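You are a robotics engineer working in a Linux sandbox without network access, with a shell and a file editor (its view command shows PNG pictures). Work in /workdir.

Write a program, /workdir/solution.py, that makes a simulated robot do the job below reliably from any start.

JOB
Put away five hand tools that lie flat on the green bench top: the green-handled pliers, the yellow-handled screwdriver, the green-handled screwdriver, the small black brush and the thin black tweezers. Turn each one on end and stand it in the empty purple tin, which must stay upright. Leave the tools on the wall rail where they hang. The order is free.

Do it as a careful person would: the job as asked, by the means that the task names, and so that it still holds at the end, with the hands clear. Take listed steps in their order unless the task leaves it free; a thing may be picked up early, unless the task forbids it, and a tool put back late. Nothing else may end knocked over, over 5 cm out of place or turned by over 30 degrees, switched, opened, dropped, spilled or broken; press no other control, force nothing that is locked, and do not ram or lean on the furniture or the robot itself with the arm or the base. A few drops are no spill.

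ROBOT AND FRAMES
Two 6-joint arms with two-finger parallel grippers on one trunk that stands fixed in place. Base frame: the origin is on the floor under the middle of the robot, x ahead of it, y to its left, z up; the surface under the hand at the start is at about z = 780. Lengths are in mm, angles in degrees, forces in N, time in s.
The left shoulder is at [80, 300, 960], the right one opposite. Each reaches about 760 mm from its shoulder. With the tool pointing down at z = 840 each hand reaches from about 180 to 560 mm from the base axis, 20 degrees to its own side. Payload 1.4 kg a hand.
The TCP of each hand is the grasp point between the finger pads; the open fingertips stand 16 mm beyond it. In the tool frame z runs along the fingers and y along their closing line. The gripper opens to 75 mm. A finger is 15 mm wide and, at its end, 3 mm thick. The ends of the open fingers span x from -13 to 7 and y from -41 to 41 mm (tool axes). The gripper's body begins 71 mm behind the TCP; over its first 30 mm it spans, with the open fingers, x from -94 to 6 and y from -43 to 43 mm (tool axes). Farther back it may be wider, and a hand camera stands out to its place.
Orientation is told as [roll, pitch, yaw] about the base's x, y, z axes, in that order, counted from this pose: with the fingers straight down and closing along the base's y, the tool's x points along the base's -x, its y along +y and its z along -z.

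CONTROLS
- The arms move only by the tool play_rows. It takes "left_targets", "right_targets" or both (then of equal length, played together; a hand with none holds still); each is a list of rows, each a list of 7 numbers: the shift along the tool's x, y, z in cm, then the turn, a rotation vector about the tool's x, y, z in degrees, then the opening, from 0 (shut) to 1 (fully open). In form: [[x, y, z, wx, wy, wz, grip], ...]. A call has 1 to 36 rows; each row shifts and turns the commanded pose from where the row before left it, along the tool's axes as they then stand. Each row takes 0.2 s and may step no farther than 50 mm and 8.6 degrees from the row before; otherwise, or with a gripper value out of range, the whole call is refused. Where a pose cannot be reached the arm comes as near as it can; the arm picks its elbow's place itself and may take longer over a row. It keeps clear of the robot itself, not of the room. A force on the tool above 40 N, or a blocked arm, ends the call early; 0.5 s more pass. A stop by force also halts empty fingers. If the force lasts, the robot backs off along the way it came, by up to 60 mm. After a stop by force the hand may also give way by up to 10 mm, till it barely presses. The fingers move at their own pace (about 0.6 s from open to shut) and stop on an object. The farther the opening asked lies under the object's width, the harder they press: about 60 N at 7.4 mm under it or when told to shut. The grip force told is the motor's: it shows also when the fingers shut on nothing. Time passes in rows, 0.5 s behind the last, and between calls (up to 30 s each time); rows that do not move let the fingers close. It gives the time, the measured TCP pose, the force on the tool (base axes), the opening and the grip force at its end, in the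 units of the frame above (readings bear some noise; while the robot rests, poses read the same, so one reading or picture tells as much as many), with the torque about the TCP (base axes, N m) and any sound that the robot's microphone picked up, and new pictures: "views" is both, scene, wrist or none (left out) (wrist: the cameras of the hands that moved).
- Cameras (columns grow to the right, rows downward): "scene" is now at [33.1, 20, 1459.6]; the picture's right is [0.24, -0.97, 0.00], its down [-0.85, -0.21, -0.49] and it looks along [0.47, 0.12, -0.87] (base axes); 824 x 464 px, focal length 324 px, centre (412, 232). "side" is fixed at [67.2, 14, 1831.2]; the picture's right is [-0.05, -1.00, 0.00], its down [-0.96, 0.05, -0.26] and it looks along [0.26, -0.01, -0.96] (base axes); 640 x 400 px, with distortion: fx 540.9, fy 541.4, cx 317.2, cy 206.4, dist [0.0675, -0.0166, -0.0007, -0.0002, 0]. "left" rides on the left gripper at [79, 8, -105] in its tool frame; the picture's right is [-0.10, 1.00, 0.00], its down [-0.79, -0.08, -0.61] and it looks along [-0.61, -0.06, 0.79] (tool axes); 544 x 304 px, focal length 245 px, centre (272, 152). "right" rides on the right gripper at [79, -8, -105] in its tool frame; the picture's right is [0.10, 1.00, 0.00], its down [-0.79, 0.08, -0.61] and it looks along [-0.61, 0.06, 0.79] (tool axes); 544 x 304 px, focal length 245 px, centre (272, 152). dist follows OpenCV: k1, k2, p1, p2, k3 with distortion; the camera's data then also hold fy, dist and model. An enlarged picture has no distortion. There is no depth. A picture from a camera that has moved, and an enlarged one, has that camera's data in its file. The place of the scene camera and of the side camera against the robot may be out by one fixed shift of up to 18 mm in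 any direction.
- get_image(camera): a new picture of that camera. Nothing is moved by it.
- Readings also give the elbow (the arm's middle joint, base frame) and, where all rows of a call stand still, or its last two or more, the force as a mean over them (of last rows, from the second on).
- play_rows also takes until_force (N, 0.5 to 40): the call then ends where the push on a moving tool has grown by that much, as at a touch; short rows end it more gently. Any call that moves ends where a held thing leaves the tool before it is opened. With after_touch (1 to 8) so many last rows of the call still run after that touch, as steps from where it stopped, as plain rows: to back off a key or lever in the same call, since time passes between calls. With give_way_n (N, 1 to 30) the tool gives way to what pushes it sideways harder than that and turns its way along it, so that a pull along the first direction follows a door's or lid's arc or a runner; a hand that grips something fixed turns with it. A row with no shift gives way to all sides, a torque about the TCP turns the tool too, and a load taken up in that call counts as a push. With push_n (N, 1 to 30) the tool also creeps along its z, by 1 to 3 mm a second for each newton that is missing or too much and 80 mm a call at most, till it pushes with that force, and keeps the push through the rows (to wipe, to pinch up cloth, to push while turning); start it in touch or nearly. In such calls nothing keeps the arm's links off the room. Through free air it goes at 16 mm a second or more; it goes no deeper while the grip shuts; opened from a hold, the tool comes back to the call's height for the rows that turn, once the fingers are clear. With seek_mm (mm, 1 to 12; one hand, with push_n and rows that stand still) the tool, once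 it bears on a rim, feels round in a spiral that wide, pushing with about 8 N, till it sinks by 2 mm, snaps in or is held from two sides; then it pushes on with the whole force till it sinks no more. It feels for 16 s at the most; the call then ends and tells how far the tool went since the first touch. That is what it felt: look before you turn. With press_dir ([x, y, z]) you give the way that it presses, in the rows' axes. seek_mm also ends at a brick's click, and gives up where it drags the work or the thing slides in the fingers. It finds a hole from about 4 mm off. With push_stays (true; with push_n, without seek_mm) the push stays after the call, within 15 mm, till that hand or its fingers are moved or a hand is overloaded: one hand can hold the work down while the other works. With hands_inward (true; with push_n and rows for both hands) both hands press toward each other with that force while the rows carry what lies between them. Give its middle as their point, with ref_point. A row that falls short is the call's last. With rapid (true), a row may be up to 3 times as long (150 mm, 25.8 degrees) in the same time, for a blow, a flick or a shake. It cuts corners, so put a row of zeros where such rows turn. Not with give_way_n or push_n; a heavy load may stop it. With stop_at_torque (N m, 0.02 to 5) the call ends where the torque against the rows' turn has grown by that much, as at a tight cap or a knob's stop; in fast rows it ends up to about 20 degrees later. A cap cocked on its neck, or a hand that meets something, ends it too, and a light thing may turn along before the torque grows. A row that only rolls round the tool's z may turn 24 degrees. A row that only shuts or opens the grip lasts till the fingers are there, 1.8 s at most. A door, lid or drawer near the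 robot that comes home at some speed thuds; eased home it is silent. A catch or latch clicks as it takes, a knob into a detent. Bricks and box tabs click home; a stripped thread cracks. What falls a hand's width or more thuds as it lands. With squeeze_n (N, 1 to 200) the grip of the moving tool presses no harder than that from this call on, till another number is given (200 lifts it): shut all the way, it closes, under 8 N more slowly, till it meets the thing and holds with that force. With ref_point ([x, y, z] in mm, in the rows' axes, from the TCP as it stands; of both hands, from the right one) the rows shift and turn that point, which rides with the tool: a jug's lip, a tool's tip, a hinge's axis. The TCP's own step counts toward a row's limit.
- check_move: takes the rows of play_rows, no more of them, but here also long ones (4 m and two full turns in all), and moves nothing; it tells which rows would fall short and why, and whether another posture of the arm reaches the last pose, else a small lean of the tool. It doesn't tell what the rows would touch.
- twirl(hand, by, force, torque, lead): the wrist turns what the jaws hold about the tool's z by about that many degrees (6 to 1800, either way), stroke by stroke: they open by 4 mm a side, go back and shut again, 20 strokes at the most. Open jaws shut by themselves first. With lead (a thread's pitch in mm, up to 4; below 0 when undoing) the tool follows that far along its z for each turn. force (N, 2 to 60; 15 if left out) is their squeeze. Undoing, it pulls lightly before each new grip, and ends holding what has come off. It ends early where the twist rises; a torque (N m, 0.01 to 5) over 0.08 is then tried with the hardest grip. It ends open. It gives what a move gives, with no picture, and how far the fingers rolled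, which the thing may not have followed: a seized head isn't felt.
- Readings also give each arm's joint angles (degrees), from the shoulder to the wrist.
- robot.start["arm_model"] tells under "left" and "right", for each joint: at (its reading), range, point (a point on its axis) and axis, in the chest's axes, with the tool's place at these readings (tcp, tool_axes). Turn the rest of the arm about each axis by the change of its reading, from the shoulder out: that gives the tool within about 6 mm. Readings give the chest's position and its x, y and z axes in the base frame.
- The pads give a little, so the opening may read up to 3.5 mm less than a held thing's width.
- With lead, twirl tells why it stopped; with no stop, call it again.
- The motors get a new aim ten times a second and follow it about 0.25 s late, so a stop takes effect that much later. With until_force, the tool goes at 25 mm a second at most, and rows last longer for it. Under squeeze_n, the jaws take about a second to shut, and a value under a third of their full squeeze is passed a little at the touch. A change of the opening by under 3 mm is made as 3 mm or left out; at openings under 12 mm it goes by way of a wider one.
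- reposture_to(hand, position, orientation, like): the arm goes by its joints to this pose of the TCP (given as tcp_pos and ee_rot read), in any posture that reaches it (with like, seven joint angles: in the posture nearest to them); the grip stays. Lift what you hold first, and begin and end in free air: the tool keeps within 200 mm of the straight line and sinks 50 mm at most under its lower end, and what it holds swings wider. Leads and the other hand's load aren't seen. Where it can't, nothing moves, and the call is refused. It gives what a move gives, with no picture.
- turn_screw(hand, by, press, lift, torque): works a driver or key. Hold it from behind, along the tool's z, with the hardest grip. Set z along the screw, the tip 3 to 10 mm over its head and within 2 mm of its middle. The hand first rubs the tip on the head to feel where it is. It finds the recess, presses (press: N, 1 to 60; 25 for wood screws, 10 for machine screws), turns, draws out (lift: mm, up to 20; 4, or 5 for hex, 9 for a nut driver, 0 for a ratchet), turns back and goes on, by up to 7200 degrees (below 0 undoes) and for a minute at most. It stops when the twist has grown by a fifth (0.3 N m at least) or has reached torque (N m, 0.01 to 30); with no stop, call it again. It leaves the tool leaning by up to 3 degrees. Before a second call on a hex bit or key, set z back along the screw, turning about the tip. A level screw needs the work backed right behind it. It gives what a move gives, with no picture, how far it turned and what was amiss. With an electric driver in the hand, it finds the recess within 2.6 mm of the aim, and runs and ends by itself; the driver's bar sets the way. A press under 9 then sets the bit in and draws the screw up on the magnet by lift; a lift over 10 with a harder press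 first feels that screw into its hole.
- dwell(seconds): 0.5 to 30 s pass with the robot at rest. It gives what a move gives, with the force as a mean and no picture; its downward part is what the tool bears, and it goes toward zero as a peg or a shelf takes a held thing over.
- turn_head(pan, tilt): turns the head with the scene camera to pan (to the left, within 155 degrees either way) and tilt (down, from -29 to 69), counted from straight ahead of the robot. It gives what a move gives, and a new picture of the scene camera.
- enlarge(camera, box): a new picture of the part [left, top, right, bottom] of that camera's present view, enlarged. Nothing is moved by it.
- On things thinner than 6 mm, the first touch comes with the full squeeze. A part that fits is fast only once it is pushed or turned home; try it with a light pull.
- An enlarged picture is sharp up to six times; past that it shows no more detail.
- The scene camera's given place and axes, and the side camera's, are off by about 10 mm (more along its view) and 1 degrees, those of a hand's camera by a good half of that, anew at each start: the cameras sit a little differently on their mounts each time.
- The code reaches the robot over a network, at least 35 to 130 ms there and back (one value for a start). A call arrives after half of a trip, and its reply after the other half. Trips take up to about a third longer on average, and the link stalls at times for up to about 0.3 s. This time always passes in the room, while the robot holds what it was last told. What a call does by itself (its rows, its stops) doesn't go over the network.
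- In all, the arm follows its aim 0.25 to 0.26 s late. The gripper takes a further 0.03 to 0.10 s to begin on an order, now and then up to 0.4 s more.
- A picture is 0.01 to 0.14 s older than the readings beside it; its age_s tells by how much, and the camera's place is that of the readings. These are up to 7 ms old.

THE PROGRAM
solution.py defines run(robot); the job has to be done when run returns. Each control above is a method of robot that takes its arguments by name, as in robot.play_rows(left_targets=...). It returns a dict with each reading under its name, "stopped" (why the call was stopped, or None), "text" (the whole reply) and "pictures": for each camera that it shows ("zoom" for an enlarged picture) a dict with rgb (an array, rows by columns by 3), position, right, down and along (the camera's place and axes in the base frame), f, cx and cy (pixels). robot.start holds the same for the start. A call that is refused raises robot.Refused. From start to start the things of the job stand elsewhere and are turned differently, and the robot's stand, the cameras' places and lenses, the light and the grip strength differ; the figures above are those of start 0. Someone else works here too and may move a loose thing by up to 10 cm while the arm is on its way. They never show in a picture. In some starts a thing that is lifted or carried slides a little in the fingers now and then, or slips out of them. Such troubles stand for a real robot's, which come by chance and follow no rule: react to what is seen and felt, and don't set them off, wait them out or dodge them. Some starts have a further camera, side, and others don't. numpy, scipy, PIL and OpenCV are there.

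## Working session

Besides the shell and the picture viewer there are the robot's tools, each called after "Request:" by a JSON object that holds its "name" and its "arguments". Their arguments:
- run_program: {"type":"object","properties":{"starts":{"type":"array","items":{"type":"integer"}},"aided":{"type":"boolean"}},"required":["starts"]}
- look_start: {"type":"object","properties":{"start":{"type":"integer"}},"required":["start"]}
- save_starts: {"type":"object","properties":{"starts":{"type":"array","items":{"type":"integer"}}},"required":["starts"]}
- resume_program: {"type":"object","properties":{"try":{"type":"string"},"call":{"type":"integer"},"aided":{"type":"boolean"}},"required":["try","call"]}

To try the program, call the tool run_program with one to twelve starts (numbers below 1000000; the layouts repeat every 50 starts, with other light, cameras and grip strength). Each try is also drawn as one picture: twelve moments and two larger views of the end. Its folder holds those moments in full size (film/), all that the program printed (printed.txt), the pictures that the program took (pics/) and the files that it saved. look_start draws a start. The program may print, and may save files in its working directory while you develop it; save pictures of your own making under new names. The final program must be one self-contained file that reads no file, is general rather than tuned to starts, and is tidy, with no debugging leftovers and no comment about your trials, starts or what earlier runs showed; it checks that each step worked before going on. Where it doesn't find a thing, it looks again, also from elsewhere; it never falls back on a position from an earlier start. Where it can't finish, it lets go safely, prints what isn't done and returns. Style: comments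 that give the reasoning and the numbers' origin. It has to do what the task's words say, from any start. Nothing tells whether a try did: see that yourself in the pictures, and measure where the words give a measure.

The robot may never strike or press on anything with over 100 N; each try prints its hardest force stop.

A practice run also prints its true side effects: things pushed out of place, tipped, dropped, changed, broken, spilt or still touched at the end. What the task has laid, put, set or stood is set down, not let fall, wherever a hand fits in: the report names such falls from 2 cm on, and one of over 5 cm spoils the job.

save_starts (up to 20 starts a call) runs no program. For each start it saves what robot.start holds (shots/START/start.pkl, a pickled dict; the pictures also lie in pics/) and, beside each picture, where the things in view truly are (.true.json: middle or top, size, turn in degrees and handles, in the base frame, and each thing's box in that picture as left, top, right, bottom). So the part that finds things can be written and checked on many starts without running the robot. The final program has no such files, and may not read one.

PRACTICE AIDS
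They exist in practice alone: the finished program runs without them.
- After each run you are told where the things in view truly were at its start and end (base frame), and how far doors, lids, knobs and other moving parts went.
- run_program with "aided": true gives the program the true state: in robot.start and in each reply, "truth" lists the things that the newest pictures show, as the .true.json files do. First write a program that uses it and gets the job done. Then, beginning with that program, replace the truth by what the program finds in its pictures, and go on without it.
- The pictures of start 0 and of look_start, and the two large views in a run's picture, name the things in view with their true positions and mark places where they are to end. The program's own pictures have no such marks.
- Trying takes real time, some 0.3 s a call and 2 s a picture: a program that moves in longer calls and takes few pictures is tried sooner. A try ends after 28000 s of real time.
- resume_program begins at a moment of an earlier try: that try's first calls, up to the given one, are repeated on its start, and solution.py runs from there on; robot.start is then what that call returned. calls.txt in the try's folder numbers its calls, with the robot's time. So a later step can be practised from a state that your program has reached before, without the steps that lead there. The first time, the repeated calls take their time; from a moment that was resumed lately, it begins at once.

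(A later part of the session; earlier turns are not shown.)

```bash
cd /workdir && cat src/p4*.py
```

```text
# ---------------------------------------------------------------- what stands in the way

CELL = 4                                # side of the obstacle map's cells
LEVELS = np.arange(CELL / 2, 132, CELL)  # nothing within reach is much taller than the tin
CELL_X, CELL_Y = np.mgrid[NEAR:FAR:CELL, -SIDE:SIDE:CELL]


def cells(points):
    """Rows and columns of the cells under points."""
    index = np.rint((np.asarray(points)[:, :2] - (NEAR, -SIDE)) / CELL).astype(int)
    return tuple(np.clip(index, 0, np.array(CELL_X.shape) - 1).T)


def heights(sights):
    """Height of what stands on each cell: a column ends where some camera sees bare bench through it."""
    standing, height = np.ones(CELL_X.shape, bool), np.zeros(CELL_X.shape)
    sights = [(view, grow(clear, -1).astype(np.float32)) for view, clear in sights]
    for level in LEVELS:
        for view, clear in sights:
            standing &= view.plan(clear, BENCH + level, CELL) < 0.9
        height[standing] = level + CELL / 2
    return height


def sticks(view, mask):
    """Points on long, thin, straight things in a mask."""
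    plan = (view.plan(mask, BENCH + 4, 2) > 0.25).astype(np.uint8)
    found = [np.zeros((0, 2))]
    for outline in cv2.findContours(plan, cv2.RETR_EXTERNAL, cv2.CHAIN_APPROX_NONE)[0]:
        width, length = 2 * np.sort(cv2.minAreaRect(outline)[1])
        if width < 16 and length > 50:
            found.append(2 * outline[:, 0, ::-1] + (NEAR, -SIDE))
    return np.vstack(found)


class Room:
    """Distances to the things on the bench, the tin among them.  clear: cells where the head sees bare bench."""

    def __init__(self, height, clear, front, tin, stocked):
        self.clear, self.front, self.tin, self.stocked = clear, front, tin, stocked
        # Shiny faces mirror the bench and come out too small, so everything is widened by a cell.
        height = ndimage.grey_dilation(np.where(CELL_X > front + 16, height, 0), 3)
        self.distance = CELL * (ndimage.distance_transform_edt(LEVELS[:, None, None] > height) - 0.5)

    def gaps(self, points, tin=True):
        x, y, z = points.T
        level = np.clip(np.rint((z - BENCH - LEVELS[0]) / CELL).astype(int), 0, len(LEVELS) - 1)
        gaps = self.distance[(level, *cells(points))]
        gaps = gaps + np.maximum(0, z - BENCH - LEVELS[-1])
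        # Beyond the map's height: the robot's own stand, the wall, and the tall gear in the far corners.
        gaps = np.min([gaps, np.maximum(x - NEAR, z - 1020), FAR - x, np.maximum(470 - x, 440 - np.abs(y))], axis=0)
        if tin:
            radius = np.hypot(x - self.tin[0], y - self.tin[1])
            gaps = np.minimum(gaps, np.maximum(radius - TIN_RADIUS, z - RIM))
            if self.stocked:    # leaning tools stand out by up to 20 mm sideways and 45 mm upward
                gaps = np.minimum(gaps, np.max([radius - TIN_RADIUS - 20, z - RIM - 45, RIM - z], axis=0))
        return gaps


@cache
def hand_points(opening):
    """Points through the hand's solids, and how much less room each needs than the body does.

    Aiming errors grow with the distance from the fingertips, which the hand camera guides."""
    points = np.vstack([np.linspace(a, b, 2 + int(np.linalg.norm(a - b) / 8))
                        for corners in hand_solids(opening) for a, b in itertools.combinations(corners, 2)])
    points = points[np.unique(np.rint(points / 6), axis=0, return_index=True)[1]]
    return points, np.clip(6 + points[:, 2] / 10, 0, 6)


def clearance(room, chain, q, hand, opening, load=(), tin=True):
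    """Least gap of the hand, the wrist and the points of a load (in the tool frame) to anything."""
    points, allowance = hand_points(opening)
    placed = carry(hand, points)
    gap = min((room.gaps(placed, tin) + allowance).min(), placed[points[:, 2] < -40, 2].min() - BENCH)
    wrist = chain.skeleton(q)[2:]
    gap = min(gap, room.gaps(wrist).min() - 36, wrist[:, 2].min() - BENCH - 36)       # the motors' radius
    if len(load):
        placed = carry(hand, load)
        gap = min(gap, room.gaps(placed, tin).min(), placed[:, 2].min() - BENCH)
    return gap


def arm_solids(chain, q, hand, opening):
    """The hand and the arm's links as convex solids in the base frame."""
    cube = np.array(list(itertools.product((-42, 42), repeat=3)))
    joints = chain.skeleton(q)
    return ([carry(hand, corners) for corners in hand_solids(opening)]
            + [np.vstack([a + cube, b + cube]) for a, b in zip(joints, joints[1:])])


def crowding(gap):
    """Cost of a gap: none from 20 mm up, steep below the 8 mm that the hand may be out by."""
    return np.inf if gap < 1 else max(0, 20 - gap) / 8 + max(0, 8 - gap) ** 1.5


# ---------------------------------------------------------------- choosing grips and poses

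PAD = np.array([1.0, 0.0, 10.0])        # middle of the fingertips' rounding, 6 mm from their end
LEAN = 13                               # a tool let go at this lean falls to the far rim
HOVER = 70
RAISING = np.array([0, -0.6, -0.7, 0.5, 0, 0])      # a turn of the joints that lifts the hand


class Grip:
    """How a hand holds a tool.  held is the tool's pose in the hand's frame.

    With sense 1 the tool's x runs toward the hand camera.  tilt leans the hand
    along the tool, away from the camera's side, and roll leans it sideways.
    With skew the fingers come down aslant and turn the tool as they close."""

    def __init__(self, side, tool, along, width, sense, tilt, roll, skew=0):
        self.side, self.tool, self.along, self.width, self.sense = side, tool, along, width, sense
        self.tilt, self.roll, self.skew = tilt, roll, skew
        self.lean, slant = np.sin(np.radians(abs(roll))), np.radians(abs(skew))
        room = max(width, 10) + (16 if roll or skew else 26)       # 8 or 13 mm a side to aim in
        # A hand that leans sideways stands on one finger.  The other gets below the tool's top
        # only when they are nearly shut, so the standing one is left to sweep the tool in.
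        self.bias = max(0, room - (2 * tool.axis_height - 3) / max(self.lean, 0.01)) / 2
        self.opening = round((room + 2 * self.bias + 12 * np.sin(slant)) / np.cos(slant))      # a fingertip is 12 mm wide
        axes = turn(X * roll) @ np.diag([sense, -sense, -1.0]) @ turn(Y * tilt)
        pad = np.array([along, 0, 6 - tool.axis_height + (width / 2 + 2) * self.lean])
        self.on_tool = frame(axes, pad - axes @ PAD)
        self.held = np.linalg.inv(self.on_tool)

    def hand(self, place):
        """Pose of the hand that holds the tool lying at a place."""
        return self.tool.lying(*place) @ self.on_tool

    def turned(self, place, share=1.0):
        """Where the closing fingers turn the tool to, or have after a share of the way."""
        pivot = carry(self.tool.lying(*place), X * self.along)[:2]
        return (*(pivot + turn(Z * self.skew * share)[:2, :2] @ (place[:2] - pivot)), place[2] + self.skew * share)

    def landing(self, place):
        """Pose of the open hand on the bench, about to take the tool."""
        offset = (0, np.sign(self.roll) * self.bias, (self.opening - self.width) / 2 * self.lean)
        return self.tool.lying(*self.turned(place)) @ shifted(self.on_tool, offset)

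    @property
    def foot(self):
        """The end that goes into the tin, in the hand's frame."""
        return carry(self.held, X * self.tool.length * (self.sense > 0))

    def upright(self, foot, azimuth):
        """Hand pose that has the tool's foot at a point, its top leaning the way the hand points."""
        down = self.sense * self.held[:3, 0]
        across = unit(Y - down * down[1])
        wanted = turn(Z * azimuth) @ turn(Y * LEAN) @ np.column_stack([-Z, Y, X])
        axes = wanted @ np.column_stack([down, across, cross(down, across)]).T
        return frame(axes, foot - axes @ self.foot)


class Planner:
    """Picks the cheapest of many candidates.  Costs add up crowding, awkward angles and earlier failures."""

    def __init__(self, calibration, room, failures):
        self.calibration, self.room, self.failures = calibration, room, failures
        self.approaches = {}

    def cost(self, side, hand, opening, load=(), tin=True):
        q = self.calibration.joints(side, hand)
        if q is None:
            return np.inf
        return crowding(clearance(self.room, self.calibration.chains[side], q, hand, opening, load, tin))

    def raised(self, side, hand, height):
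        """The pose higher up.  If the wrist's limit or the reach ask for it, it points outward a little."""
        outward = hand[:3, 3] - self.calibration.chains[side].points[0]
        for pitch in range(0, 7 + int(height / 3), 2):
            pose = frame(turn(pitch * unit(cross(outward, Z))) @ hand[:3, :3], hand[:3, 3] + Z * height)
            if self.calibration.joints(side, pose) is not None:
                return pose
        return shifted(hand, Z * height)

    def landing_cost(self, side, hand, opening):
        """The place may turn out to be a little farther off, and the hand has to get above it."""
        farther = shifted(hand, 10 * unit((hand[:3, 3] - self.calibration.chains[side].points[0]) * (1, 1, 0)))
        if self.calibration.joints(side, farther, margin=8) is None:
            return np.inf
        cost = self.cost(side, hand, opening)
        return cost if cost == np.inf else cost + self.cost(side, self.raised(side, hand, HOVER), 75) / 2

    def awkwardness(self, grip):
        """What speaks against a grip wherever the tool lies: its angles, and failures of grips like it."""
        failed = [old for old in self.failures if old.tool is grip.tool]
        cost = (grip.roll / 14) ** 2 + (grip.skew / 15) ** 2
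        if failed and grip.width < 5:       # the tweezers may have been tipped over, and are flat at that end then
            cost += 4
        return cost + sum(2 + (old.sense == grip.sense) + (old.tilt == grip.tilt) + (old.roll == grip.roll)
                          for old in failed if (old.side, old.along) == (grip.side, grip.along))

    def grip_cost(self, grip, place):
        cost = self.awkwardness(grip) + self.landing_cost(grip.side, grip.landing(place), grip.opening)
        if grip.skew and cost < np.inf:
            swept = [carry(grip.tool.lying(*grip.turned(place, share)), grip.tool.spine) for share in (0.5, 0.75, 1)]
            cost += crowding(self.room.gaps(np.vstack(swept)).min()) / 2
        return cost

    def in_tin(self, grip, azimuth, lane, height):
        """Hand pose with the foot in a lane.  At the mouth the foot keeps nearer the middle, clear of the rim."""
        share = np.interp(height, (FLOOR + 30, RIM), (1, 0.6))
        offset = turn(Z * azimuth)[:2, :2] @ lane * share
        return grip.upright(np.array([*(self.room.tin + offset), height]), azimuth)

    def deepest(self, grip, azimuth, lane):
        """Lowest height of the foot at which the fingers stay 5 mm above the rim."""
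        points = carry(self.in_tin(grip, azimuth, lane, FLOOR), hand_points(grip.width + 16)[0])
        over_rim = np.abs(np.hypot(*(points[:, :2] - self.room.tin).T) - TIN_RADIUS + 2) < 9
        return FLOOR + RIM + 5 - points[over_rim, 2].min()

    def approach(self, grip):
        """Cost and azimuth of the best way to the tin: somewhat from the side, so that the head sees it."""
        x, y = self.room.tin - self.calibration.chains[grip.side].points[0, :2]
        outward, inward = np.degrees(np.arctan2(y, x)), 1 if grip.side == "right" else -1
        options = []
        for swing in range(-30, 50, 10):
            azimuth = outward + inward * swing
            poses = [self.in_tin(grip, azimuth, grip.tool.lane, height) for height in (FLOOR, RIM + 65)]
            cost = sum(self.cost(grip.side, pose, grip.width + 16, tin=False) for pose in poses)
            roomy = all(self.calibration.joints(grip.side, shifted(pose, 15 * unit(np.array([x, y, 0]))), 8) is not None
                        for pose in poses)
            options.append((cost + abs(swing - 20) / 20 + 3 * (not roomy), azimuth))
        return min(options)

    def standing_grip(self, tool, place, rolls):
        """Cost and the best grip for standing a tool up from a place.  A tilt keeps the hand off the rim."""
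        best = np.inf, None
        for side, (rank, (along, width)), tilt, roll in itertools.product(
                self.calibration.chains, enumerate(tool.end_grips), (20, 10, 0), rolls):
            grip = Grip(side, tool, along, width, 1 if along < tool.length / 2 else -1, tilt, roll)
            cost = self.grip_cost(grip, place) + rank + (20 - tilt) / 10
            if cost < best[0]:
                key = side, tool, along, tilt
                if key not in self.approaches:
                    self.approaches[key] = self.approach(grip)[0]
                if cost + self.approaches[key] < best[0]:
                    best = cost + self.approaches[key], grip
        return best

    def showing(self, grip, azimuth, overview):
        """A pose near the tin in which the head sees the held tool against bare bench, and the tin as well."""
        chain, inward = self.calibration.chains[grip.side], 1 if grip.side == "right" else -1
        spine = carry(grip.held, grip.tool.spine)
        weights = 1 + 2 * (np.linalg.norm(spine - grip.foot, axis=1) < 30)      # the foot matters most
        backdrop, best = grow(overview.bare, -8), (np.inf, None)
        for x, y, height, swing in itertools.product(range(-240, 1, 40), range(-160, 161, 40), (BENCH + 60, RIM + 30), (0, 20)):
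            hand = grip.upright(np.array([*(self.room.tin + (x, y)), height]), azimuth + inward * swing)
            points = carry(hand, spine)
            cost = np.hypot(x, y) / 100 + swing / 40 + self.cost(grip.side, hand, grip.width, spine)
            cost += 2 * (points[:, 0].min() < self.room.front + 30)     # what slips should land on the bench
            if cost + 8 * np.average(~overview.sample(backdrop, points), weights=weights) < best[0]:
                free = ~overview.draw(arm_solids(chain, self.calibration.joints(grip.side, hand), hand, grip.width))
                cost += 8 * np.average(~overview.sample(backdrop & free, points), weights=weights)
                cost += 3 * (~overview.sample(free, circle(self.room.tin, TIN_RADIUS + 15, RIM))).mean()
                best = min(best, (cost, hand), key=lambda option: option[0])
        if best[1] is None:
            raise Trouble(f"there is no room to look at the {grip.tool.name} in the hand")
        return best[1]

    def route(self, side, start, goal, opening, load=()):
        """Joint path between two postures, arched as high as it takes to pass everything."""
        chain = self.calibration.chains[side]
        share = np.linspace(0, 1, 25)[:, None]
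        options = []
        for arch in (0, 10, 20, 30, 45):
            path = start + (goal - start) * share + arch * np.sin(np.pi * share) ** 0.6 * RAISING
            path = np.clip(path, np.minimum(chain.low + 5, start), np.maximum(chain.high - 5, start))
            gaps = np.array([clearance(self.room, chain, q, self.calibration.hand(side, q), opening, load) for q in path])
            # On the way the arm trails its aim, so it wants 30 mm; at the ends it has what it has.
            wanted = np.minimum(30, np.minimum(gaps[0] + 100 * share[:, 0], gaps[-1] + 100 * share[::-1, 0]))
            options.append((max(0, (wanted - gaps).max()) + arch / 10, arch, path))
            if options[-1][0] < arch / 10 + 1:
                break
        return min(options)[2][1:]

    def free_places(self, tool):
        """Places where a tool would lie well within the bench and in sight, with 20 mm round it; nearest first."""
        places = []
        for place in itertools.product(range(270, 500, 30), range(-300, 330, 30), range(0, 360, 30)):
            points = carry(tool.lying(*place), tool.spine)
            if points[:, 0].min() > self.room.front + 40 and self.room.clear[cells(points)].all() and self.room.gaps(points).min() > 20:
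                places.append(place)
        return sorted(places, key=lambda p: np.hypot(*(p[:2] - tool.place[:2])) + abs((p[2] - tool.place[2] + 180) % 360 - 180))

    def fetch(self, tool):
        """Cost, grip and goal for moving a tool to where it can be stood up from."""
        grips = [Grip(side, tool, along, width, sense, tilt, roll, skew) for side, (along, width), sense, tilt, roll, skew in
                 itertools.product(self.calibration.chains, tool.grips, (1, -1), range(-40, 30, 10), tool.rolls, tool.skews)
                 if not skew or 25 < along < tool.length - 25]      # aslant, a finger would pass the end
        extras = {grip: abs(grip.tilt) / 30 + abs(grip.along - tool.length / 2) / 60 + 2 * (grip.width < 5) for grip in grips}
        ranked = []
        for grip in sorted(grips, key=lambda g: extras[g] + self.awkwardness(g)):
            if len(ranked) == 12 and extras[grip] + self.awkwardness(grip) > ranked[-1][0]:
                break
            cost = extras[grip] + self.grip_cost(grip, tool.place)
            if cost < np.inf:
                ranked = sorted(ranked + [(cost, grip)], key=lambda option: option[0])[:12]
        best = np.inf, None, None
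        for rank, place in enumerate(self.free_places(tool)[:300]):
            for cost, grip in ranked:
                cost += rank / 100
                if cost < best[0]:
                    cost += self.landing_cost(grip.side, grip.hand(place), grip.width + 12)
                if cost < best[0]:
                    cost += self.standing_grip(tool, place, (0,))[0]
                    if cost < best[0]:
                        best = cost, grip, place
                    break
        return best
```

```bash
cd /workdir && cat src/p5*.py
```

```text
# ---------------------------------------------------------------- moving an arm

# Postures, alike for both arms since their joints are mirrored.
PARKED = np.array([-50, 5, 75, 70, 90, 0.0])        # out to the side, clear of the head's sight
READY = np.array([10, 15, 75, 70, 90, 0.0])         # high over the bench
# Postures for calibrating: the hand camera sees the bench, and every joint goes through its working range.
SURVEY = np.array([[0, 22, 78, 72, 90, 0], [12, 38, 54, 74, 72, 95], [22, 30, 74, 68, 112, -100],
                   [45, 26, 74, 70, 90, 0], [60, 30, 76, 46, 140, -85], [32, 22, 88, 30, 70, 95]], float)
FRICTION = np.array([0.1, 0.7, 0.7, 0.3, 0.3, 0.2])     # how far each joint stops short of its aim


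class Arm:
    """Rows move the commanded pose, not the measured one, so the arm keeps track of its own aim."""

    def __init__(self, robot, readings, calibration, side):
        self.robot, self.readings, self.calibration, self.side = robot, readings, calibration, side
        self.chain = calibration.chains[side]
        self.aim, self.slack, self.opening = self.q, np.zeros(6), 75

    @property
    def q(self):
        return np.array(self.readings[f"{self.side}_joint angles"])[self.chain.real]

    @property
    def pose(self):
        return self.calibration.hand(self.side, self.q)

    @property
    def width(self):
        return self.readings[f"{self.side}_grip_width"]

    @property
    def holds(self):
        """Empty fingers read 0, the squeezed tweezers 1 mm."""
        return self.opening == 0 and self.width > 0.5

    def begin(self):
        """Lifts the hand to a pose given outright, after which its aim is known."""
        goal = shifted(self.chain.forward(self.q), 90 * Z)
        angles = Rotation.from_matrix(goal[:3, :3] @ DOWNWARD).as_euler("xyz", degrees=True)
        self.readings.update(self.robot.reposture_to(hand=self.side, position=goal[:3, 3].tolist(), orientation=angles.tolist(),
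                                                     like=self.readings[f"{self.side}_joint angles"]))
        self.aim = self.chain.inverse(goal)
        self.slack = self.aim - self.q

    def play(self, rows):
        """Gives the reason why the rows were stopped, or None."""
        rows = [[float(value) for value in row] for row in rows]
        for first in range(0, len(rows), 36):
            reply = self.robot.play_rows(**{f"{self.side}_targets": rows[first:first + 36]})
            self.readings.update(reply)
            if reply["stopped"]:
                break
        # After a stop, or a row that fell short, the robot aims where the hand has got to.
        if reply["stopped"] or np.abs(self.aim - self.q).max() > 8:
            self.aim, self.slack = self.q, np.zeros(6)
        return reply["stopped"]

    def follow(self, path, pace=1.0, opening=None, least=0.08):
        """Goes through joint readings, at up to pace times 40 mm and 7 degrees a row.

        A joint that has to turn by more than least is aimed farther by its friction."""
        aims = [self.aim]
        for step in np.diff([self.q, *path], axis=0):
            slack = np.where(np.abs(step) > least, FRICTION * np.sign(step), self.slack)
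            aims.append(aims[-1] + step + slack - self.slack)
            self.slack = slack
        aims = np.vstack([aims[0]] + [np.linspace(a, b, 2 + int(np.abs(b - a).max() / 3))[1:] for a, b in zip(aims, aims[1:])])

        def steps(joints):
            poses = [self.chain.forward(q) for q in joints]
            moves = [np.linalg.inv(a) @ b for a, b in zip(poses, poses[1:])]
            return np.array([[*move[:3, 3] / 10, *rotation_vector(move[:3, :3])] for move in moves])

        sizes = np.linalg.norm(steps(aims).reshape(-1, 2, 3), axis=2) / (4 * pace, 7 * pace)
        progress = np.concatenate([[0], np.cumsum(sizes.max(axis=1) + 1e-6)])
        marks = np.linspace(0, progress[-1], 2 + int(progress[-1]))
        rows = steps(np.column_stack([np.interp(marks, progress, joint) for joint in aims.T]))
        opening = self.opening if opening is None else opening
        grips = np.linspace(self.opening, opening, len(rows) + 1)[1:] / 75
        self.aim, self.opening = aims[-1], opening
        return self.play([*np.column_stack([rows, grips]), [0] * 6 + [opening / 75]])

    def travel(self, path, pace=1.0):
        """A move through free air, which nothing should stop."""
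        stopped = self.follow(path, pace)
        if stopped or np.abs(self.q - path[-1]).max() > 7:
            raise Trouble(f"the {self.side} arm did not get there: {stopped or 'out of reach'}")

    def joints(self, pose):
        q = self.calibration.joints(self.side, pose, margin=2)
        if q is None:
            raise Trouble(f"a pose is out of the {self.side} arm's reach")
        return q

    def line(self, pose):
        """Joint path along which the hand goes straight to a pose."""
        start = self.pose
        shift, spin = pose[:3, 3] - start[:3, 3], rotation_vector(pose[:3, :3] @ start[:3, :3].T)
        path = [self.calibration.joints(self.side, frame(turn(spin * t) @ start[:3, :3], start[:3, 3] + shift * t), margin=0)
                for t in np.linspace(0, 1, 2 + int(np.linalg.norm(shift) / 15))[1:-1]]
        return [q for q in path if q is not None] + [self.joints(pose)]

    def settle(self, pose, within=2.0):
        """Makes up for what the soft joints left over."""
        for _ in range(3):
            miss = np.linalg.inv(pose) @ self.pose
            if np.linalg.norm(miss[:3, 3]) < within and np.linalg.norm(rotation_vector(miss[:3, :3])) < within:
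                break
            self.travel([self.joints(pose)])

    def step_down(self, pose, least=0.08):
        """Gives the turn that the joints still owe.

        A stop on force would trip on the joints' friction.  But the joints yield by 2 mm a newton,
        so a blocked step of 20 mm presses with some 10 N at most, and shows in the readings."""
        stopped = self.follow(self.line(pose), pace=0.2, least=least)
        if stopped:
            raise Trouble(f"the {self.side} hand was stopped on its way down: {stopped}")
        return self.joints(pose) - self.q

    def creep(self, pose):
        """A short step down; gives how far the hand stays above the pose."""
        owed = np.zeros(6)
        for _ in range(2):
            owed += self.step_down(pose)
            short = self.pose[2, 3] - pose[2, 3]
            if short < 4:
                return short
            if short > 12:      # more than friction leaves over
                break
        self.follow([self.q - 0.7 * owed])      # eases off
        return short

    def press(self, depth):
        """Aims a little deeper and gives how far the hand follows.

        The joints are on their way down already; a new allowance for friction would outweigh the step."""
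        before = self.pose
        self.step_down(shifted(before, -depth * Z), least=np.inf)
        return before[2, 3] - self.pose[2, 3]

    def land(self, pose, on_bench):
        """Goes down to a pose, and on till the bench stops the fingers; gives how far above the pose they end.

        Far out, the hand may be a centimetre higher than it is reckoned."""
        self.step_down(pose)
        for _ in range(4 * on_bench):
            if self.press(6) < 2.5:
                break
        return self.pose[2, 3] - pose[2, 3]

    def pinch(self, width):
        """Closing in steps centres the tool gently, and lets a leaning hand follow its lower finger down."""
        lean = abs(self.pose[2, 1])
        openings = [*np.arange(max(width + 6, 13), self.opening - 5, 13)[::-1], width]
        for opening, following in zip(openings, openings[1:]):
            sink = lean * (self.opening - (following if following == width else opening)) / 2
            self.set_opening(opening)
            if sink > 1:
                self.press(sink)
        self.set_opening(0)

    def rest(self):
        """Waits till the hand stands still; near a straight elbow it creeps on for a second or two."""
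        for _ in range(5):
            before = self.q
            self.readings.update(self.robot.dwell(seconds=0.7))
            if np.abs(self.q - before).max() < 0.15:
                break

    def set_opening(self, opening):
        self.opening = opening
        return self.play([[0] * 6 + [opening / 75]] * 2)

    def picture(self):
        """The hand camera's view, with the fingers masked."""
        view = View(self.robot.get_image(camera=self.side)["pictures"][self.side])
        self.calibration.mounts.setdefault(self.side, np.linalg.inv(self.chain.forward(self.q)) @ view.read)
        view.pose = self.calibration.mount(self.side)
        # Until the fingertips have been found, the camera's place on the hand is unsure by some 20 pixels.
        view.open = ~grow(view.draw(hand_solids(round(self.width))[:-2]), 5 if self.side in self.calibration.tips else 22)
        view.pose = self.pose @ view.pose
        return view
```

```bash
cd /workdir && cat src/p6*.py
```

```text
# ---------------------------------------------------------------- the job

ATTEMPTS = 7
SURE = 0.7      # likeness from which a tool counts as found; hose, seam and boards stay under it


def box(xs, ys, zs=(BENCH,)):
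    return np.array(list(itertools.product(xs, ys, zs)), float)


def tin_solid(tin, wider=0, higher=0):
    return np.vstack([circle(tin, TIN_RADIUS + wider, height) for height in (BENCH, RIM + higher)])


class Job:
    def __init__(self, robot):
        self.robot, self.calibration = robot, Calibration(robot.start)
        readings = dict(robot.start)
        self.arms = {side: Arm(robot, readings, self.calibration, side) for side in ("left", "right")}
        self.tools, self.stood, self.failures = make_tools(), [], []
        self.head = self.first = self.overview = self.clutter = self.height = self.front = self.tin = self.planner = None

    # ------------------------------------------------------------ looking

    def look(self, points):
        """An enlarged picture from the head that holds the points."""
        pixels = np.clip(self.head.project(points), 0, self.head.shape[::-1])
        corners = [int(value) for value in (*pixels.min(axis=0), *pixels.max(axis=0))]
        view = View(self.robot.enlarge(camera="scene", box=corners)["pictures"]["zoom"])
        view.pose = self.calibration.head(view.read)
        return view

    def look_over(self):
        """Always the same part of the picture, so that pixels can be compared."""
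        self.overview = self.look(box((200, 800), (-420, 420)))

    def look_past(self, arm, points):
        view = self.look(points)
        view.open = ~grow(view.draw(arm_solids(arm.chain, arm.q, arm.pose, round(arm.width))), round(view.lens[0, 0] / 120))
        return view

    def sweep(self, arm):
        """Pictures of the bench from an arm's survey postures, with their joint readings."""
        shots = []
        arm.travel([READY])
        for posture in SURVEY:
            arm.travel([posture])
            shots.append((arm.q, arm.picture()))
        arm.travel([READY, PARKED])
        return shots

    def survey(self):
        """Calibrates both arms and maps what stands on the bench."""
        for arm in self.arms.values():
            arm.begin()
            arm.travel([PARKED])
        self.head = View(self.robot.turn_head(pan=0, tilt=58)["pictures"]["scene"])
        tiles = [self.look(box(xs, ys)) for xs in ((170, 460), (440, 800)) for ys in ((-20, SIDE), (-SIDE, 20))]
        self.look_over()
        self.first = self.overview
        shots = {side: self.sweep(arm) for side, arm in self.arms.items()}
        self.calibration.learn_all(tiles, shots)
        views = list(tiles)
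        for side in shots:
            for q, view in shots[side]:
                view.pose = self.calibration.camera(side, q)
                views.append(view)
        self.height = heights([(view, view.bare & view.open) for view in views])
        self.first.pose = self.calibration.head(self.first.read)
        self.front = NEAR + np.argmax(self.first.plan(self.first.bare)[:, 200:-200].mean(axis=1) > 0.5)

    def find_tin(self):
        self.tin = search_tin(self.overview)
        if self.tin is None:
            for arm in self.arms.values():
                found = [tin for tin in (search_tin(view) for _, view in self.sweep(arm)) if tin is not None]
                if len(found) > 1:
                    self.tin = np.median(found, axis=0)
                    return
            raise Trouble("no upright purple tin is to be seen")

    def find_tools(self):
        """Updates the places of all tools, also of those that should be in the tin by now.

        The plainest tools go first and are then masked: the brush's handle would pass for the tweezers."""
        view = self.overview
        view.open = ~view.draw([tin_solid(self.tin, 20 * bool(self.stood), 45 * bool(self.stood))])
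        if self.clutter is not None:
            view.open &= ~self.clutter
        for tool in sorted(self.tools, key=lambda t: (t.plain, "dull" in t.colours, len(t.pieces) < 8)):
            place, likeness = (None, 0) if tool.place is None else settle_tool(tool, view, tool.place)
            if likeness < SURE + 0.1 and (tool not in self.stood[:-1] or len(self.stood) == len(self.tools)):
                place, likeness = search_tool(tool, view)
            tool.place = place if likeness > SURE else None
            if tool.place is not None:
                view.open &= ~grow(view.draw(tool.solids(tool.lying(*place))), 3)
                if tool in self.stood:
                    self.stood.remove(tool)
        if self.clutter is None and all(tool.place is not None or tool in self.stood for tool in self.tools):
            # Whatever else lies there is never a tool later on.
            self.clutter = (view.colours["shaded"] | ~view.colours["bench"]) & view.open

    def find_from_hands(self, tool):
        """The head cannot see behind tall things, so the hands look from both sides."""
        for arm in self.arms.values():
            found = []
            for _, view in self.sweep(arm):
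                others = [s for t in self.tools if t.place is not None for s in t.solids(t.lying(*t.place))]
                view.open &= ~grow(view.draw(others + [tin_solid(self.tin, 20, 45)]), 3)
                found.append(search_tool(tool, view))
            for (a, one), (b, other) in itertools.combinations(found, 2):
                if min(one, other) > SURE - 0.1 and np.hypot(*(a - b)[:2]) < 12:
                    tool.place = a if one > other else b
                    return
        raise Trouble(f"the {tool.name} cannot be found")

    def map_room(self, tool):
        """Plans with the bench as it is now, less the tool that is to be taken."""
        view = self.overview
        target = grow(view.draw(tool.solids(tool.lying(*tool.place))), 4)
        self.height[np.hypot(CELL_X - self.tin[0], CELL_Y - self.tin[1]) < TIN_RADIUS + 10] = 0
        # What has come to a new place is known from the head alone, so it counts as tall as it could be.
        new = grow(grow(self.first.bare & ~view.bare & ~view.draw([tin_solid(self.tin, 25, 50)]), -2), 8)
        height = np.where(view.plan(new, BENCH, CELL) > 0.5, np.inf, self.height)
        height = np.minimum(height, heights([(view, view.bare | target)]))
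        # Shafts, tweezers and the swab's green stick are too thin for the pictures to give their height.
        np.maximum.at(height, cells(sticks(view, view.colours["green"] & ~target)), 8)
        for other in self.tools:
            if other is not tool and other.place is not None:
                np.maximum.at(height, cells(carry(other.lying(*other.place), other.spine)), other.axis_height + 4)
        clear = grow(view.plan(view.bare | target, BENCH, CELL) > 0.5, -3)
        self.planner = Planner(self.calibration, Room(height, clear, self.front, self.tin, bool(self.stood)), self.failures)

    # ------------------------------------------------------------ taking up and laying down

    def go(self, arm, q, grip=None):
        load = () if grip is None else carry(grip.held, grip.tool.spine)
        arm.travel(self.planner.route(arm.side, arm.q, q, round(arm.width), load), pace=1 if grip is None else 0.7)
        if grip is not None and not arm.holds:
            raise Trouble(f"the {grip.tool.name} slipped from the fingers")

    def go_upright(self, arm, hand, levels):
        """Straight up or down, through heights above a pose."""
        arm.travel([arm.joints(self.planner.raised(arm.side, hand, level)) for level in levels], pace=0.4)

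    def sight(self, arm, tool, low):
        """Corrects the tool's place from the hand camera, whose errors are the fingers' own.

        A low hand sees too little bench to calibrate by, and its shadow would lengthen the tweezers."""
        arm.rest()
        view = arm.picture()
        if not low and self.calibration.learn(arm.side, arm.q, view, rough=False):
            view.pose = self.calibration.camera(arm.side, arm.q)
        place, likeness = settle_tool(tool, view, tool.place, reach=3 if low else 6, near=True, firm=low)
        moved = np.hypot(*(place - tool.place)[:2]) > 25 or abs(place[2] - tool.place[2]) > 15
        if likeness < SURE - 0.2 or moved:
            raise Trouble(f"the {tool.name} is not where it was")
        tool.place = place

    def take(self, grip):
        arm, tool = self.arms[grip.side], grip.tool
        arm.travel([READY])
        self.go(arm, arm.joints(self.planner.raised(arm.side, grip.landing(tool.place), HOVER)))
        self.sight(arm, tool, low=False)
        arm.set_opening(grip.opening)
        self.go_upright(arm, grip.landing(tool.place), (HOVER - 10, 40, 22))
        self.sight(arm, tool, low=True)
        hand = grip.landing(tool.place)
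        arm.settle(self.planner.raised(arm.side, hand, 18))
        if arm.land(self.planner.raised(arm.side, hand, 0), on_bench=hand[0, 3] > self.front + 10) > 9:
            raise Trouble("the fingers did not get down to the bench")
        arm.pinch(grip.width)
        if not arm.holds or abs(arm.width - grip.width) > 6:
            raise Trouble(f"the fingers closed to {arm.width:.0f} mm on the {tool.name}")
        self.go_upright(arm, hand, (15, 30, 50, HOVER))

    def lay_down(self, grip, place):
        arm, hand = self.arms[grip.side], grip.hand(place)
        self.go(arm, arm.joints(self.planner.raised(arm.side, hand, HOVER)), grip)
        self.go_upright(arm, hand, (50, 35))
        # The fingers stay just off the bench, for a leaning finger goes down as it opens.
        if arm.creep(self.planner.raised(arm.side, hand, 20)) > 6 or arm.creep(shifted(hand, (2 + 8 * grip.lean) * Z)) > 10:
            raise Trouble(f"the {grip.tool.name} does not get down to the bench")
        arm.set_opening(grip.width + 12)
        grip.tool.place = np.array(place, float)
        self.go_upright(arm, hand, (15, 30, 50, HOVER))

    # ------------------------------------------------------------ standing a tool in the tin

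    def examine(self, arm, grip):
        """Measures how the tool hangs in the fingers; it may have swung or slid on the way."""
        arm.rest()
        tool, hand = grip.tool.squeezed, arm.pose
        ends = carry(hand @ grip.held, [0 * X, tool.length * X])
        view = self.look_past(arm, np.vstack([end + box((-50, 50), (-50, 50), (0,)) for end in ends]))
        far = Outline(tool, view, hand @ grip.held, 90, before=self.overview)
        # The hand camera tells a skew from a slide, which the head cannot; but black is lost against the room.
        near = Outline(tool, arm.picture(), hand @ grip.held, 40) if {"green", "yellow"} & set(tool.colours) else None
        pad = frame(origin=PAD)

        def held(x):
            """x: the hand's own error; the tool's swing between the pads, its skew, and its slides."""
            return pad @ nudge((0, x[6], x[7], 0, x[3], x[4])) @ np.linalg.inv(pad) @ grip.held @ frame(origin=x[5] * X)

        def score(x):
            seen = far.score(shifted(hand @ held(x), x[:3])) + (near.score(hand @ held(x)) if near else 0)
            return seen - 8 * np.sum((x / (3, 3, 3, 15, 4, 8, 1, 3)) ** 2)

        unit_steps = np.eye(8)
        start = max((swing * unit_steps[3] + slide * unit_steps[5] for swing in range(-44, 45, 2) for slide in (-14, 0, 14)), key=score)
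        steps = [*(unit_steps * (3, 3, 3, 2, 2, 4, 1, 2))]
        steps += [3 * unit_steps[shift] + angle * unit_steps[spin] for shift in (0, 1) for spin in (3, 4) for angle in (-1.4, 1.4)]
        x, _ = climb(score, start, steps, 3)
        pose = shifted(hand @ held(x), x[:3])
        agree, disagree = far.tally(pose)
        if agree < max(100, disagree):
            raise Trouble(f"the {tool.name} is not seen in the hand")
        grip.held = np.linalg.inv(hand) @ pose

    def check_tin(self, arm):
        """Someone may have moved the tin; tells whether it is where the plan has it."""
        view = self.look_past(arm, tin_solid(self.tin, 110))
        tin = search_tin(view)
        if tin is None:
            if view.sample(view.open, circle(self.tin, TIN_RADIUS, RIM)).mean() < 0.6:
                return True         # the arm is in the way, and it was seen a moment ago
            raise Trouble("the tin is not to be seen")
        moved = np.linalg.norm(tin - self.tin)
        self.tin = self.planner.room.tin = tin
        return moved < 8

    def lower(self, arm, grip, azimuth, lane):
        """Lowers the tool till it meets something; gives how far its foot then is above where it should get."""
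        bottom = max(FLOOR + 2, self.planner.deepest(grip, azimuth, lane))
        mouth = self.planner.in_tin(grip, azimuth, lane, RIM + 12)
        arm.travel(arm.line(mouth), pace=0.4)
        arm.settle(mouth)
        for height in np.linspace(RIM + 12, bottom, 7)[1:]:
            short = arm.creep(self.planner.in_tin(grip, azimuth, lane, height))
            if short > 6:
                break
        return height + short - bottom

    def stand(self, grip):
        arm, tool = self.arms[grip.side], grip.tool
        self.go(arm, arm.joints(self.planner.showing(grip, self.planner.approach(grip)[1], self.overview)), grip)
        self.examine(arm, grip)
        self.check_tin(arm)
        for _ in range(3):
            cost, azimuth = self.planner.approach(grip)
            if cost == np.inf:
                raise Trouble(f"the {tool.name} hangs so that it cannot be put in")
            self.go(arm, arm.joints(self.planner.in_tin(grip, azimuth, tool.lane, RIM + 65)), grip)
            if self.check_tin(arm):
                break
        else:
            raise Trouble("the tin keeps moving")
        # The room left beside the tool sets how far to the sides other lanes may be tried.
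        aside = (TIN_BORE - tool.corners[:, 1].max()) / 3 + 4
        for shift in ((0, 0), (4, aside), (4, -aside), (12, 0)):
            lane = np.add(tool.lane, shift)
            if self.lower(arm, grip, azimuth, lane) < 14:
                break
            arm.travel(arm.line(self.planner.in_tin(grip, azimuth, lane, RIM + 25)), pace=0.4)
        else:
            raise Trouble(f"the {tool.name} does not go down to the tin's floor")
        arm.set_opening(grip.width + 16)
        self.stood.append(tool)
        tool.place, self.planner.room.stocked = None, True
        back = shifted(arm.pose, -50 * arm.pose[:3, 2] + 15 * Z)
        arm.travel(arm.line(back), pace=0.3)
        arm.travel(arm.line(shifted(back, 60 * Z)), pace=0.6)

    # ------------------------------------------------------------ the whole

    def let_go(self, grip, choice):
        """After a mishap: gets the hand free and high, and puts down what it may still hold."""
        arm, tool = self.arms[grip.side], grip.tool
        foot = carry(arm.pose, grip.foot)
        over_tin = np.linalg.norm(foot[:2] - self.tin) < TIN_RADIUS + 10 and foot[2] < arm.pose[2, 3] - 60
        if arm.opening == 0 and arm.pose[2, 3] < BENCH + 30:
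            arm.set_opening(grip.opening)
        elif arm.opening == 0 and over_tin and not arm.holds and tool not in self.stood:
            self.stood.append(tool)     # it slipped out over the tin; the next look tells if it lies outside
        rise = max(BENCH + 90 - arm.pose[2, 3], (RIM + 50 - foot[2]) * over_tin)
        if rise > 5:
            arm.follow(arm.line(self.planner.raised(arm.side, arm.pose, rise)), pace=0.4)
        if arm.holds:
            places = self.planner.free_places(tool)[choice::4]
            costs = [self.planner.landing_cost(arm.side, grip.hand(place), grip.width + 12) + rank / 50
                     for rank, place in enumerate(places)]
            if min(costs, default=np.inf) == np.inf:
                raise Trouble(f"there is no room to lay the {tool.name} down")
            self.lay_down(grip, places[np.argmin(costs)])

    def withdraw(self, grip):
        """Brings the hand back to its side, empty."""
        arm = self.arms[grip.side]
        for attempt in range(4):
            try:
                self.let_go(grip, attempt)
                if np.abs(arm.q - PARKED).max() > 10:
                    self.go(arm, READY)
                    arm.follow([PARKED], opening=75)
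                return
            except Trouble as trouble:
                print(f"Backing off: {trouble}.")
        raise Stuck(f"the {arm.side} arm cannot be brought back")

    def put_away(self, tool):
        """One attempt: stands the tool in the tin, or else brings it to where that can be done."""
        if tool.place is None:
            self.find_from_hands(tool)
        self.map_room(tool)
        cost, grip = self.planner.standing_grip(tool, tool.place, tool.rolls)
        goal = None
        if cost > 5:
            fetch = self.planner.fetch(tool)
            if fetch[0] + 3 < cost:
                _, grip, goal = fetch
        if grip is None:
            raise Trouble(f"there is no room to get at the {tool.name}")
        try:
            self.take(grip)
            if goal is None:
                self.stand(grip)
            else:
                self.lay_down(grip, goal)
        except (Trouble, self.robot.Refused):
            self.failures.append(grip)
            raise
        finally:
            self.withdraw(grip)

    def work(self):
        self.survey()
        attempts = dict.fromkeys(self.tools, 0)
        for _ in range(ATTEMPTS * len(self.tools) + 1):
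            self.look_over()
            self.find_tin()
            self.find_tools()
            waiting = [tool for tool in self.tools if tool not in self.stood and attempts[tool] < ATTEMPTS]
            if not waiting:
                return
            attempts[waiting[0]] += 1
            try:
                self.put_away(waiting[0])
            except (Trouble, self.robot.Refused) as trouble:
                print(f"Looking again: {trouble}.")


def run(robot):
    job = Job(robot)
    try:
        job.work()
    except (Trouble, Stuck, robot.Refused) as trouble:
        print(f"Stopped: {trouble}.")
    for tool in job.tools:
        if tool not in job.stood:
            print(f"Not done: {tool.name} not in the tin.")
```

```bash
cd /workdir && cp -r src src_020 && awk 'length > 120 {print FILENAME":"FNR": "length}' src/*.py; cat dev/sub.py; cat dev/debug.py; python3 -m pyflakes --version; grep -n "cached_property\|def " src/*.py | awk -F'def ' 'NF>1{split($2,a,"(");print a[1]}' | sort -u | while read f; do n=$(cat src/*.py | grep -c "\b$f\b"); [ $n -lt 2 ] && echo "unused? $f"; done
```

```text
src/p2_calib.py:130: 124
src/p2_calib.py:138: 123
src/p3_things.py:8: 122
src/p3_things.py:206: 122
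src/p3_things.py:227: 126
src/p4_plan.py:122: 122
src/p4_plan.py:249: 128
src/p4_plan.py:271: 122
src/p4_plan.py:284: 136
src/p4_plan.py:286: 128
src/p4_plan.py:290: 125
src/p4_plan.py:291: 124
src/p4_plan.py:293: 126
src/p5_arm.py:43: 128
src/p5_arm.py:70: 127
src/p5_arm.py:102: 125
src/p5_arm.py:184: 122
src/p6_job.py:23: 121
src/p6_job.py:41: 124
src/p6_job.py:134: 124
src/p6_job.py:184: 124
src/p6_job.py:212: 136
src/p6_job.py:214: 131
def sub(path, old, new):
    path='/workdir/'+path; s=open(path).read(); assert s.count(old)==1, (path, old[:60], s.count(old)); open(path,'w').write(s.replace(old,new))
def between(path, start, end, new):
    path='/workdir/'+path; s=open(path).read(); assert s.count(start)==1,(start,s.count(start)); a=s.index(start); b=s.index(end,a) if end else len(s); open(path,'w').write(s[:a]+new+s[b:])
P1,P2,P3,P4,P5,P6='src/p1_base.py src/p2_calib.py src/p3_things.py src/p4_plan.py src/p5_arm.py src/p6_job.py'.split(); D='dev/debug.py'


# ======== development hooks (never in the final program)
import time as _time, os as _os, sys as _sys, threading as _th, traceback as _tb, pickle as _pk
np.set_printoptions(suppress=True, precision=1, linewidth=200)
class _Proxy:
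    def __init__(s, r): s.r, s.start, s.Refused, s.t, s.n, s.truth, s.seen = r, r.start, r.Refused, 0, 0, {}, set()
    def __getattr__(s, name):
        def call(**kw):
            rep = getattr(s.r, name)(**kw); s.n += 1; s.t = rep.get('time_s', s.t)
            if rep.get('stopped'): _log('  STOP', rep['stopped'][:250])
            if name == 'play_rows':
                lines = [l for l in rep['text'].split('\n') if not l.startswith(('time_s', 'left_', 'right_', 'chest', 'head pan')) and 'joints allow' not in l]
                if ' '.join(lines) not in s.seen: s.seen.add(' '.join(lines)); _log('  TEXT', ' | '.join(lines)[:300])
            if 'truth' in rep: s.truth = rep['truth']
            return rep
        return call
_P = None; _LOG = open('log.txt', 'w'); _N = [0]; _BRIEF = []
def _log(*a):
    print('%5.0f c%d' % (_P.t, _P.n), *a, file=_LOG, flush=True)
def _wrap(cls, name, before=None, after=None):
    f = getattr(cls, name) if not isinstance(cls, dict) else cls[name]
    def g(*a, **k):
        if before: before(*a, **k)
        try: r = f(*a, **k)
        except Trouble as e:
            if not getattr(e, 'told', 0): e.told = 1; _log('  TROUBLE in', name, e); _BRIEF.append('T:' + str(e)[:60])
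            raise
        if after: after(r, *a, **k)
        return r
    if isinstance(cls, dict): cls[name] = g
    else: setattr(cls, name, g)
def _save(tag, view, solids=(), more=()):
    im = view.rgb[..., ::-1].copy(); im[~view.open] = im[~view.open] // 2 + np.array([60, 0, 0], np.uint8)
    for group, col in ((more, (255, 255, 0)), (solids, (0, 0, 255))):
        for c in group: cv2.polylines(im, [cv2.convexHull(np.rint(view.project(c)).astype(np.int32))], True, col)
    _N[0] += 1; cv2.imwrite('d%02d_%s.jpg' % (_N[0], tag), im)
def _g(g): return None if g is None else (g.tool.name[:8], g.side, g.along, g.sense, g.tilt, g.roll, g.skew)
_LAST = {}
def _settled(r, tool, view, place, reach=4.0, near=False, firm=False):
    if near:
        _log('  sight', r[0], 'moved', r[0] - place, 'like %.2f' % r[1]); _save('sight_' + tool.name[:5], view, tool.solids(tool.lying(*r[0])))
_wrap(globals(), 'settle_tool', after=_settled)
_wrap(globals(), 'search_tool', after=lambda r, t, v: _log('  search', t.name[:8], r[0], '%.2f' % r[1]))
_wrap(globals(), 'search_tin', after=lambda r, v: (_log('  tin', r), _save('tin', v, [] if r is None else [circle(r, 38, RIM)])))
_wrap(Calibration, 'learn', after=lambda r, c, side, q, v, rough: r or _log('  no match', side))
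_wrap(Planner, 'fetch', after=lambda r, *a: _log('  fetch %.1f' % r[0], _g(r[1]), r[2]))
_wrap(Job, 'survey', after=lambda r, j: _log('survey', j.calibration.x[:6], 'cpu %.0f' % _time.process_time()))
_wrap(Job, 'put_away', before=lambda j, t: _log('PUT', t.name, t.place))
_wrap(Job, 'take', before=lambda j, g: (_log(' take', _g(g)), _BRIEF.append(g.tool.name[:3] + g.side[0].upper())), after=lambda r, j, g: _log('  lifted, width', j.arms[g.side].width))
_wrap(Arm, 'step_down', after=lambda r, a, p, least=0: _LAST.setdefault('zs', []).append((round(a.pose[2, 3], 1), a.readings[a.side + '_force'][2])))
_wrap(Arm, 'land', before=lambda a, p, on_bench: _LAST.update(zs=[]), after=lambda r, a, p, on_bench: _log('   landed z %.0f short %.1f' % (p[2, 3], r), np.array(_LAST['zs']).tolist(), (a.pose[:3, 3] - p[:3, 3])[:2], a.readings[a.side + '_force']))
_wrap(Arm, 'pinch', before=lambda a, w: _LAST.update(z=a.pose[:3, 3], zs=[]), after=lambda r, a, w: _log('   pinched: moved', a.pose[:3, 3] - _LAST['z'], np.array(_LAST['zs']).tolist(), a.readings[a.side + '_force'], 'w', a.width))
_wrap(Arm, 'creep', before=lambda a, p: _LAST.update(n=_P.n), after=lambda r, a, p: _log('   creep x%d' % (_P.n - _LAST['n']), 'z %.0f' % p[2, 3], 'short %.1f' % r, (a.pose[:3, 3] - p[:3, 3])[:2], a.readings[a.side + '_force'], 'w', a.width))
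_wrap(Arm, 'rest', before=lambda a: _LAST.update(n=_P.n, q=a.q), after=lambda r, a: _P.n - _LAST['n'] > 1 and _log('   rest x%d' % (_P.n - _LAST['n']), a.q - _LAST['q'], 'q', a.q))
_wrap(Job, 'lay_down', before=lambda j, g, p: (_log(' lay', p), _BRIEF.append('lay')))
_wrap(Job, 'stand', after=lambda r, j, g: (_log(' stood'), _BRIEF.append('ok')))
_wrap(Job, 'look_past', after=lambda r, *a: _LAST.update(view=r))
_wrap(Outline, 'tally', after=lambda r, o, p: (_log('  tally', np.array(r)), _save('hand_' + o.tool.name[:5], o.view, o.tool.solids(p), o.tool.solids(_LAST['nominal']))))
def _exam(r, j, a, g):
    d = np.linalg.inv(_LAST['nominal']) @ a.pose @ g.held
    if {'green', 'yellow'} & set(g.tool.colours): _save('wrist', _LAST['wrist'], g.tool.solids(a.pose @ g.held))
    _log('  examined: foot moved', carry(a.pose, g.foot) - _LAST['foot'], 'turn', rotation_vector(d[:3, :3]), 'foot', carry(a.pose, g.foot), 'q', a.q)
_wrap(Job, 'examine', before=lambda j, a, g: _LAST.update(nominal=a.pose @ g.held, foot=carry(a.pose, g.foot)), after=_exam)
_wrap(Job, 'lower', after=lambda r, j, a, g, az, lane: _log('  lowered: left %.1f' % r, 'az %.0f' % az, lane, 'foot', carry(a.pose, g.foot) - (*j.tin, BENCH), a.readings[a.side + '_force']))
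_wrap(Arm, 'picture', after=lambda r, a: _LAST.update(wrist=r))
_lower = Job.lower
def _mouth(r, a, pose, within=2.0):
    if 'lowering' in _LAST:
        j, g = _LAST.pop('lowering'); v = j.look_past(a, tin_solid(j.tin, 20, 100))
        _save('mouth', v, g.tool.solids(a.pose @ g.held), [circle(j.tin, 38, RIM)])
_wrap(Job, 'lower', before=lambda j, a, g, az, lane: _LAST.update(lowering=(j, g)) if MOUTH else None)
_wrap(Arm, 'settle', after=_mouth)
MOUTH = True
_run = run
def run(robot):
    global _P
    _P = _Proxy(robot); main = _th.get_ident()
    def kill():
        print('WATCHDOG'); _tb.print_stack(_sys._current_frames()[main], file=_sys.stdout); _sys.stdout.flush(); _os._exit(1)
    t = _th.Timer(WATCHDOG, kill); t.daemon = True; t.start()
    try: _run(_P)
    finally: print(' '.join(_BRIEF), '| t %.0f calls %d cpu %.0f' % (_P.t, _P.n, _time.process_time()))
WATCHDOG = 2400
python3.13: No module named pyflakes
```

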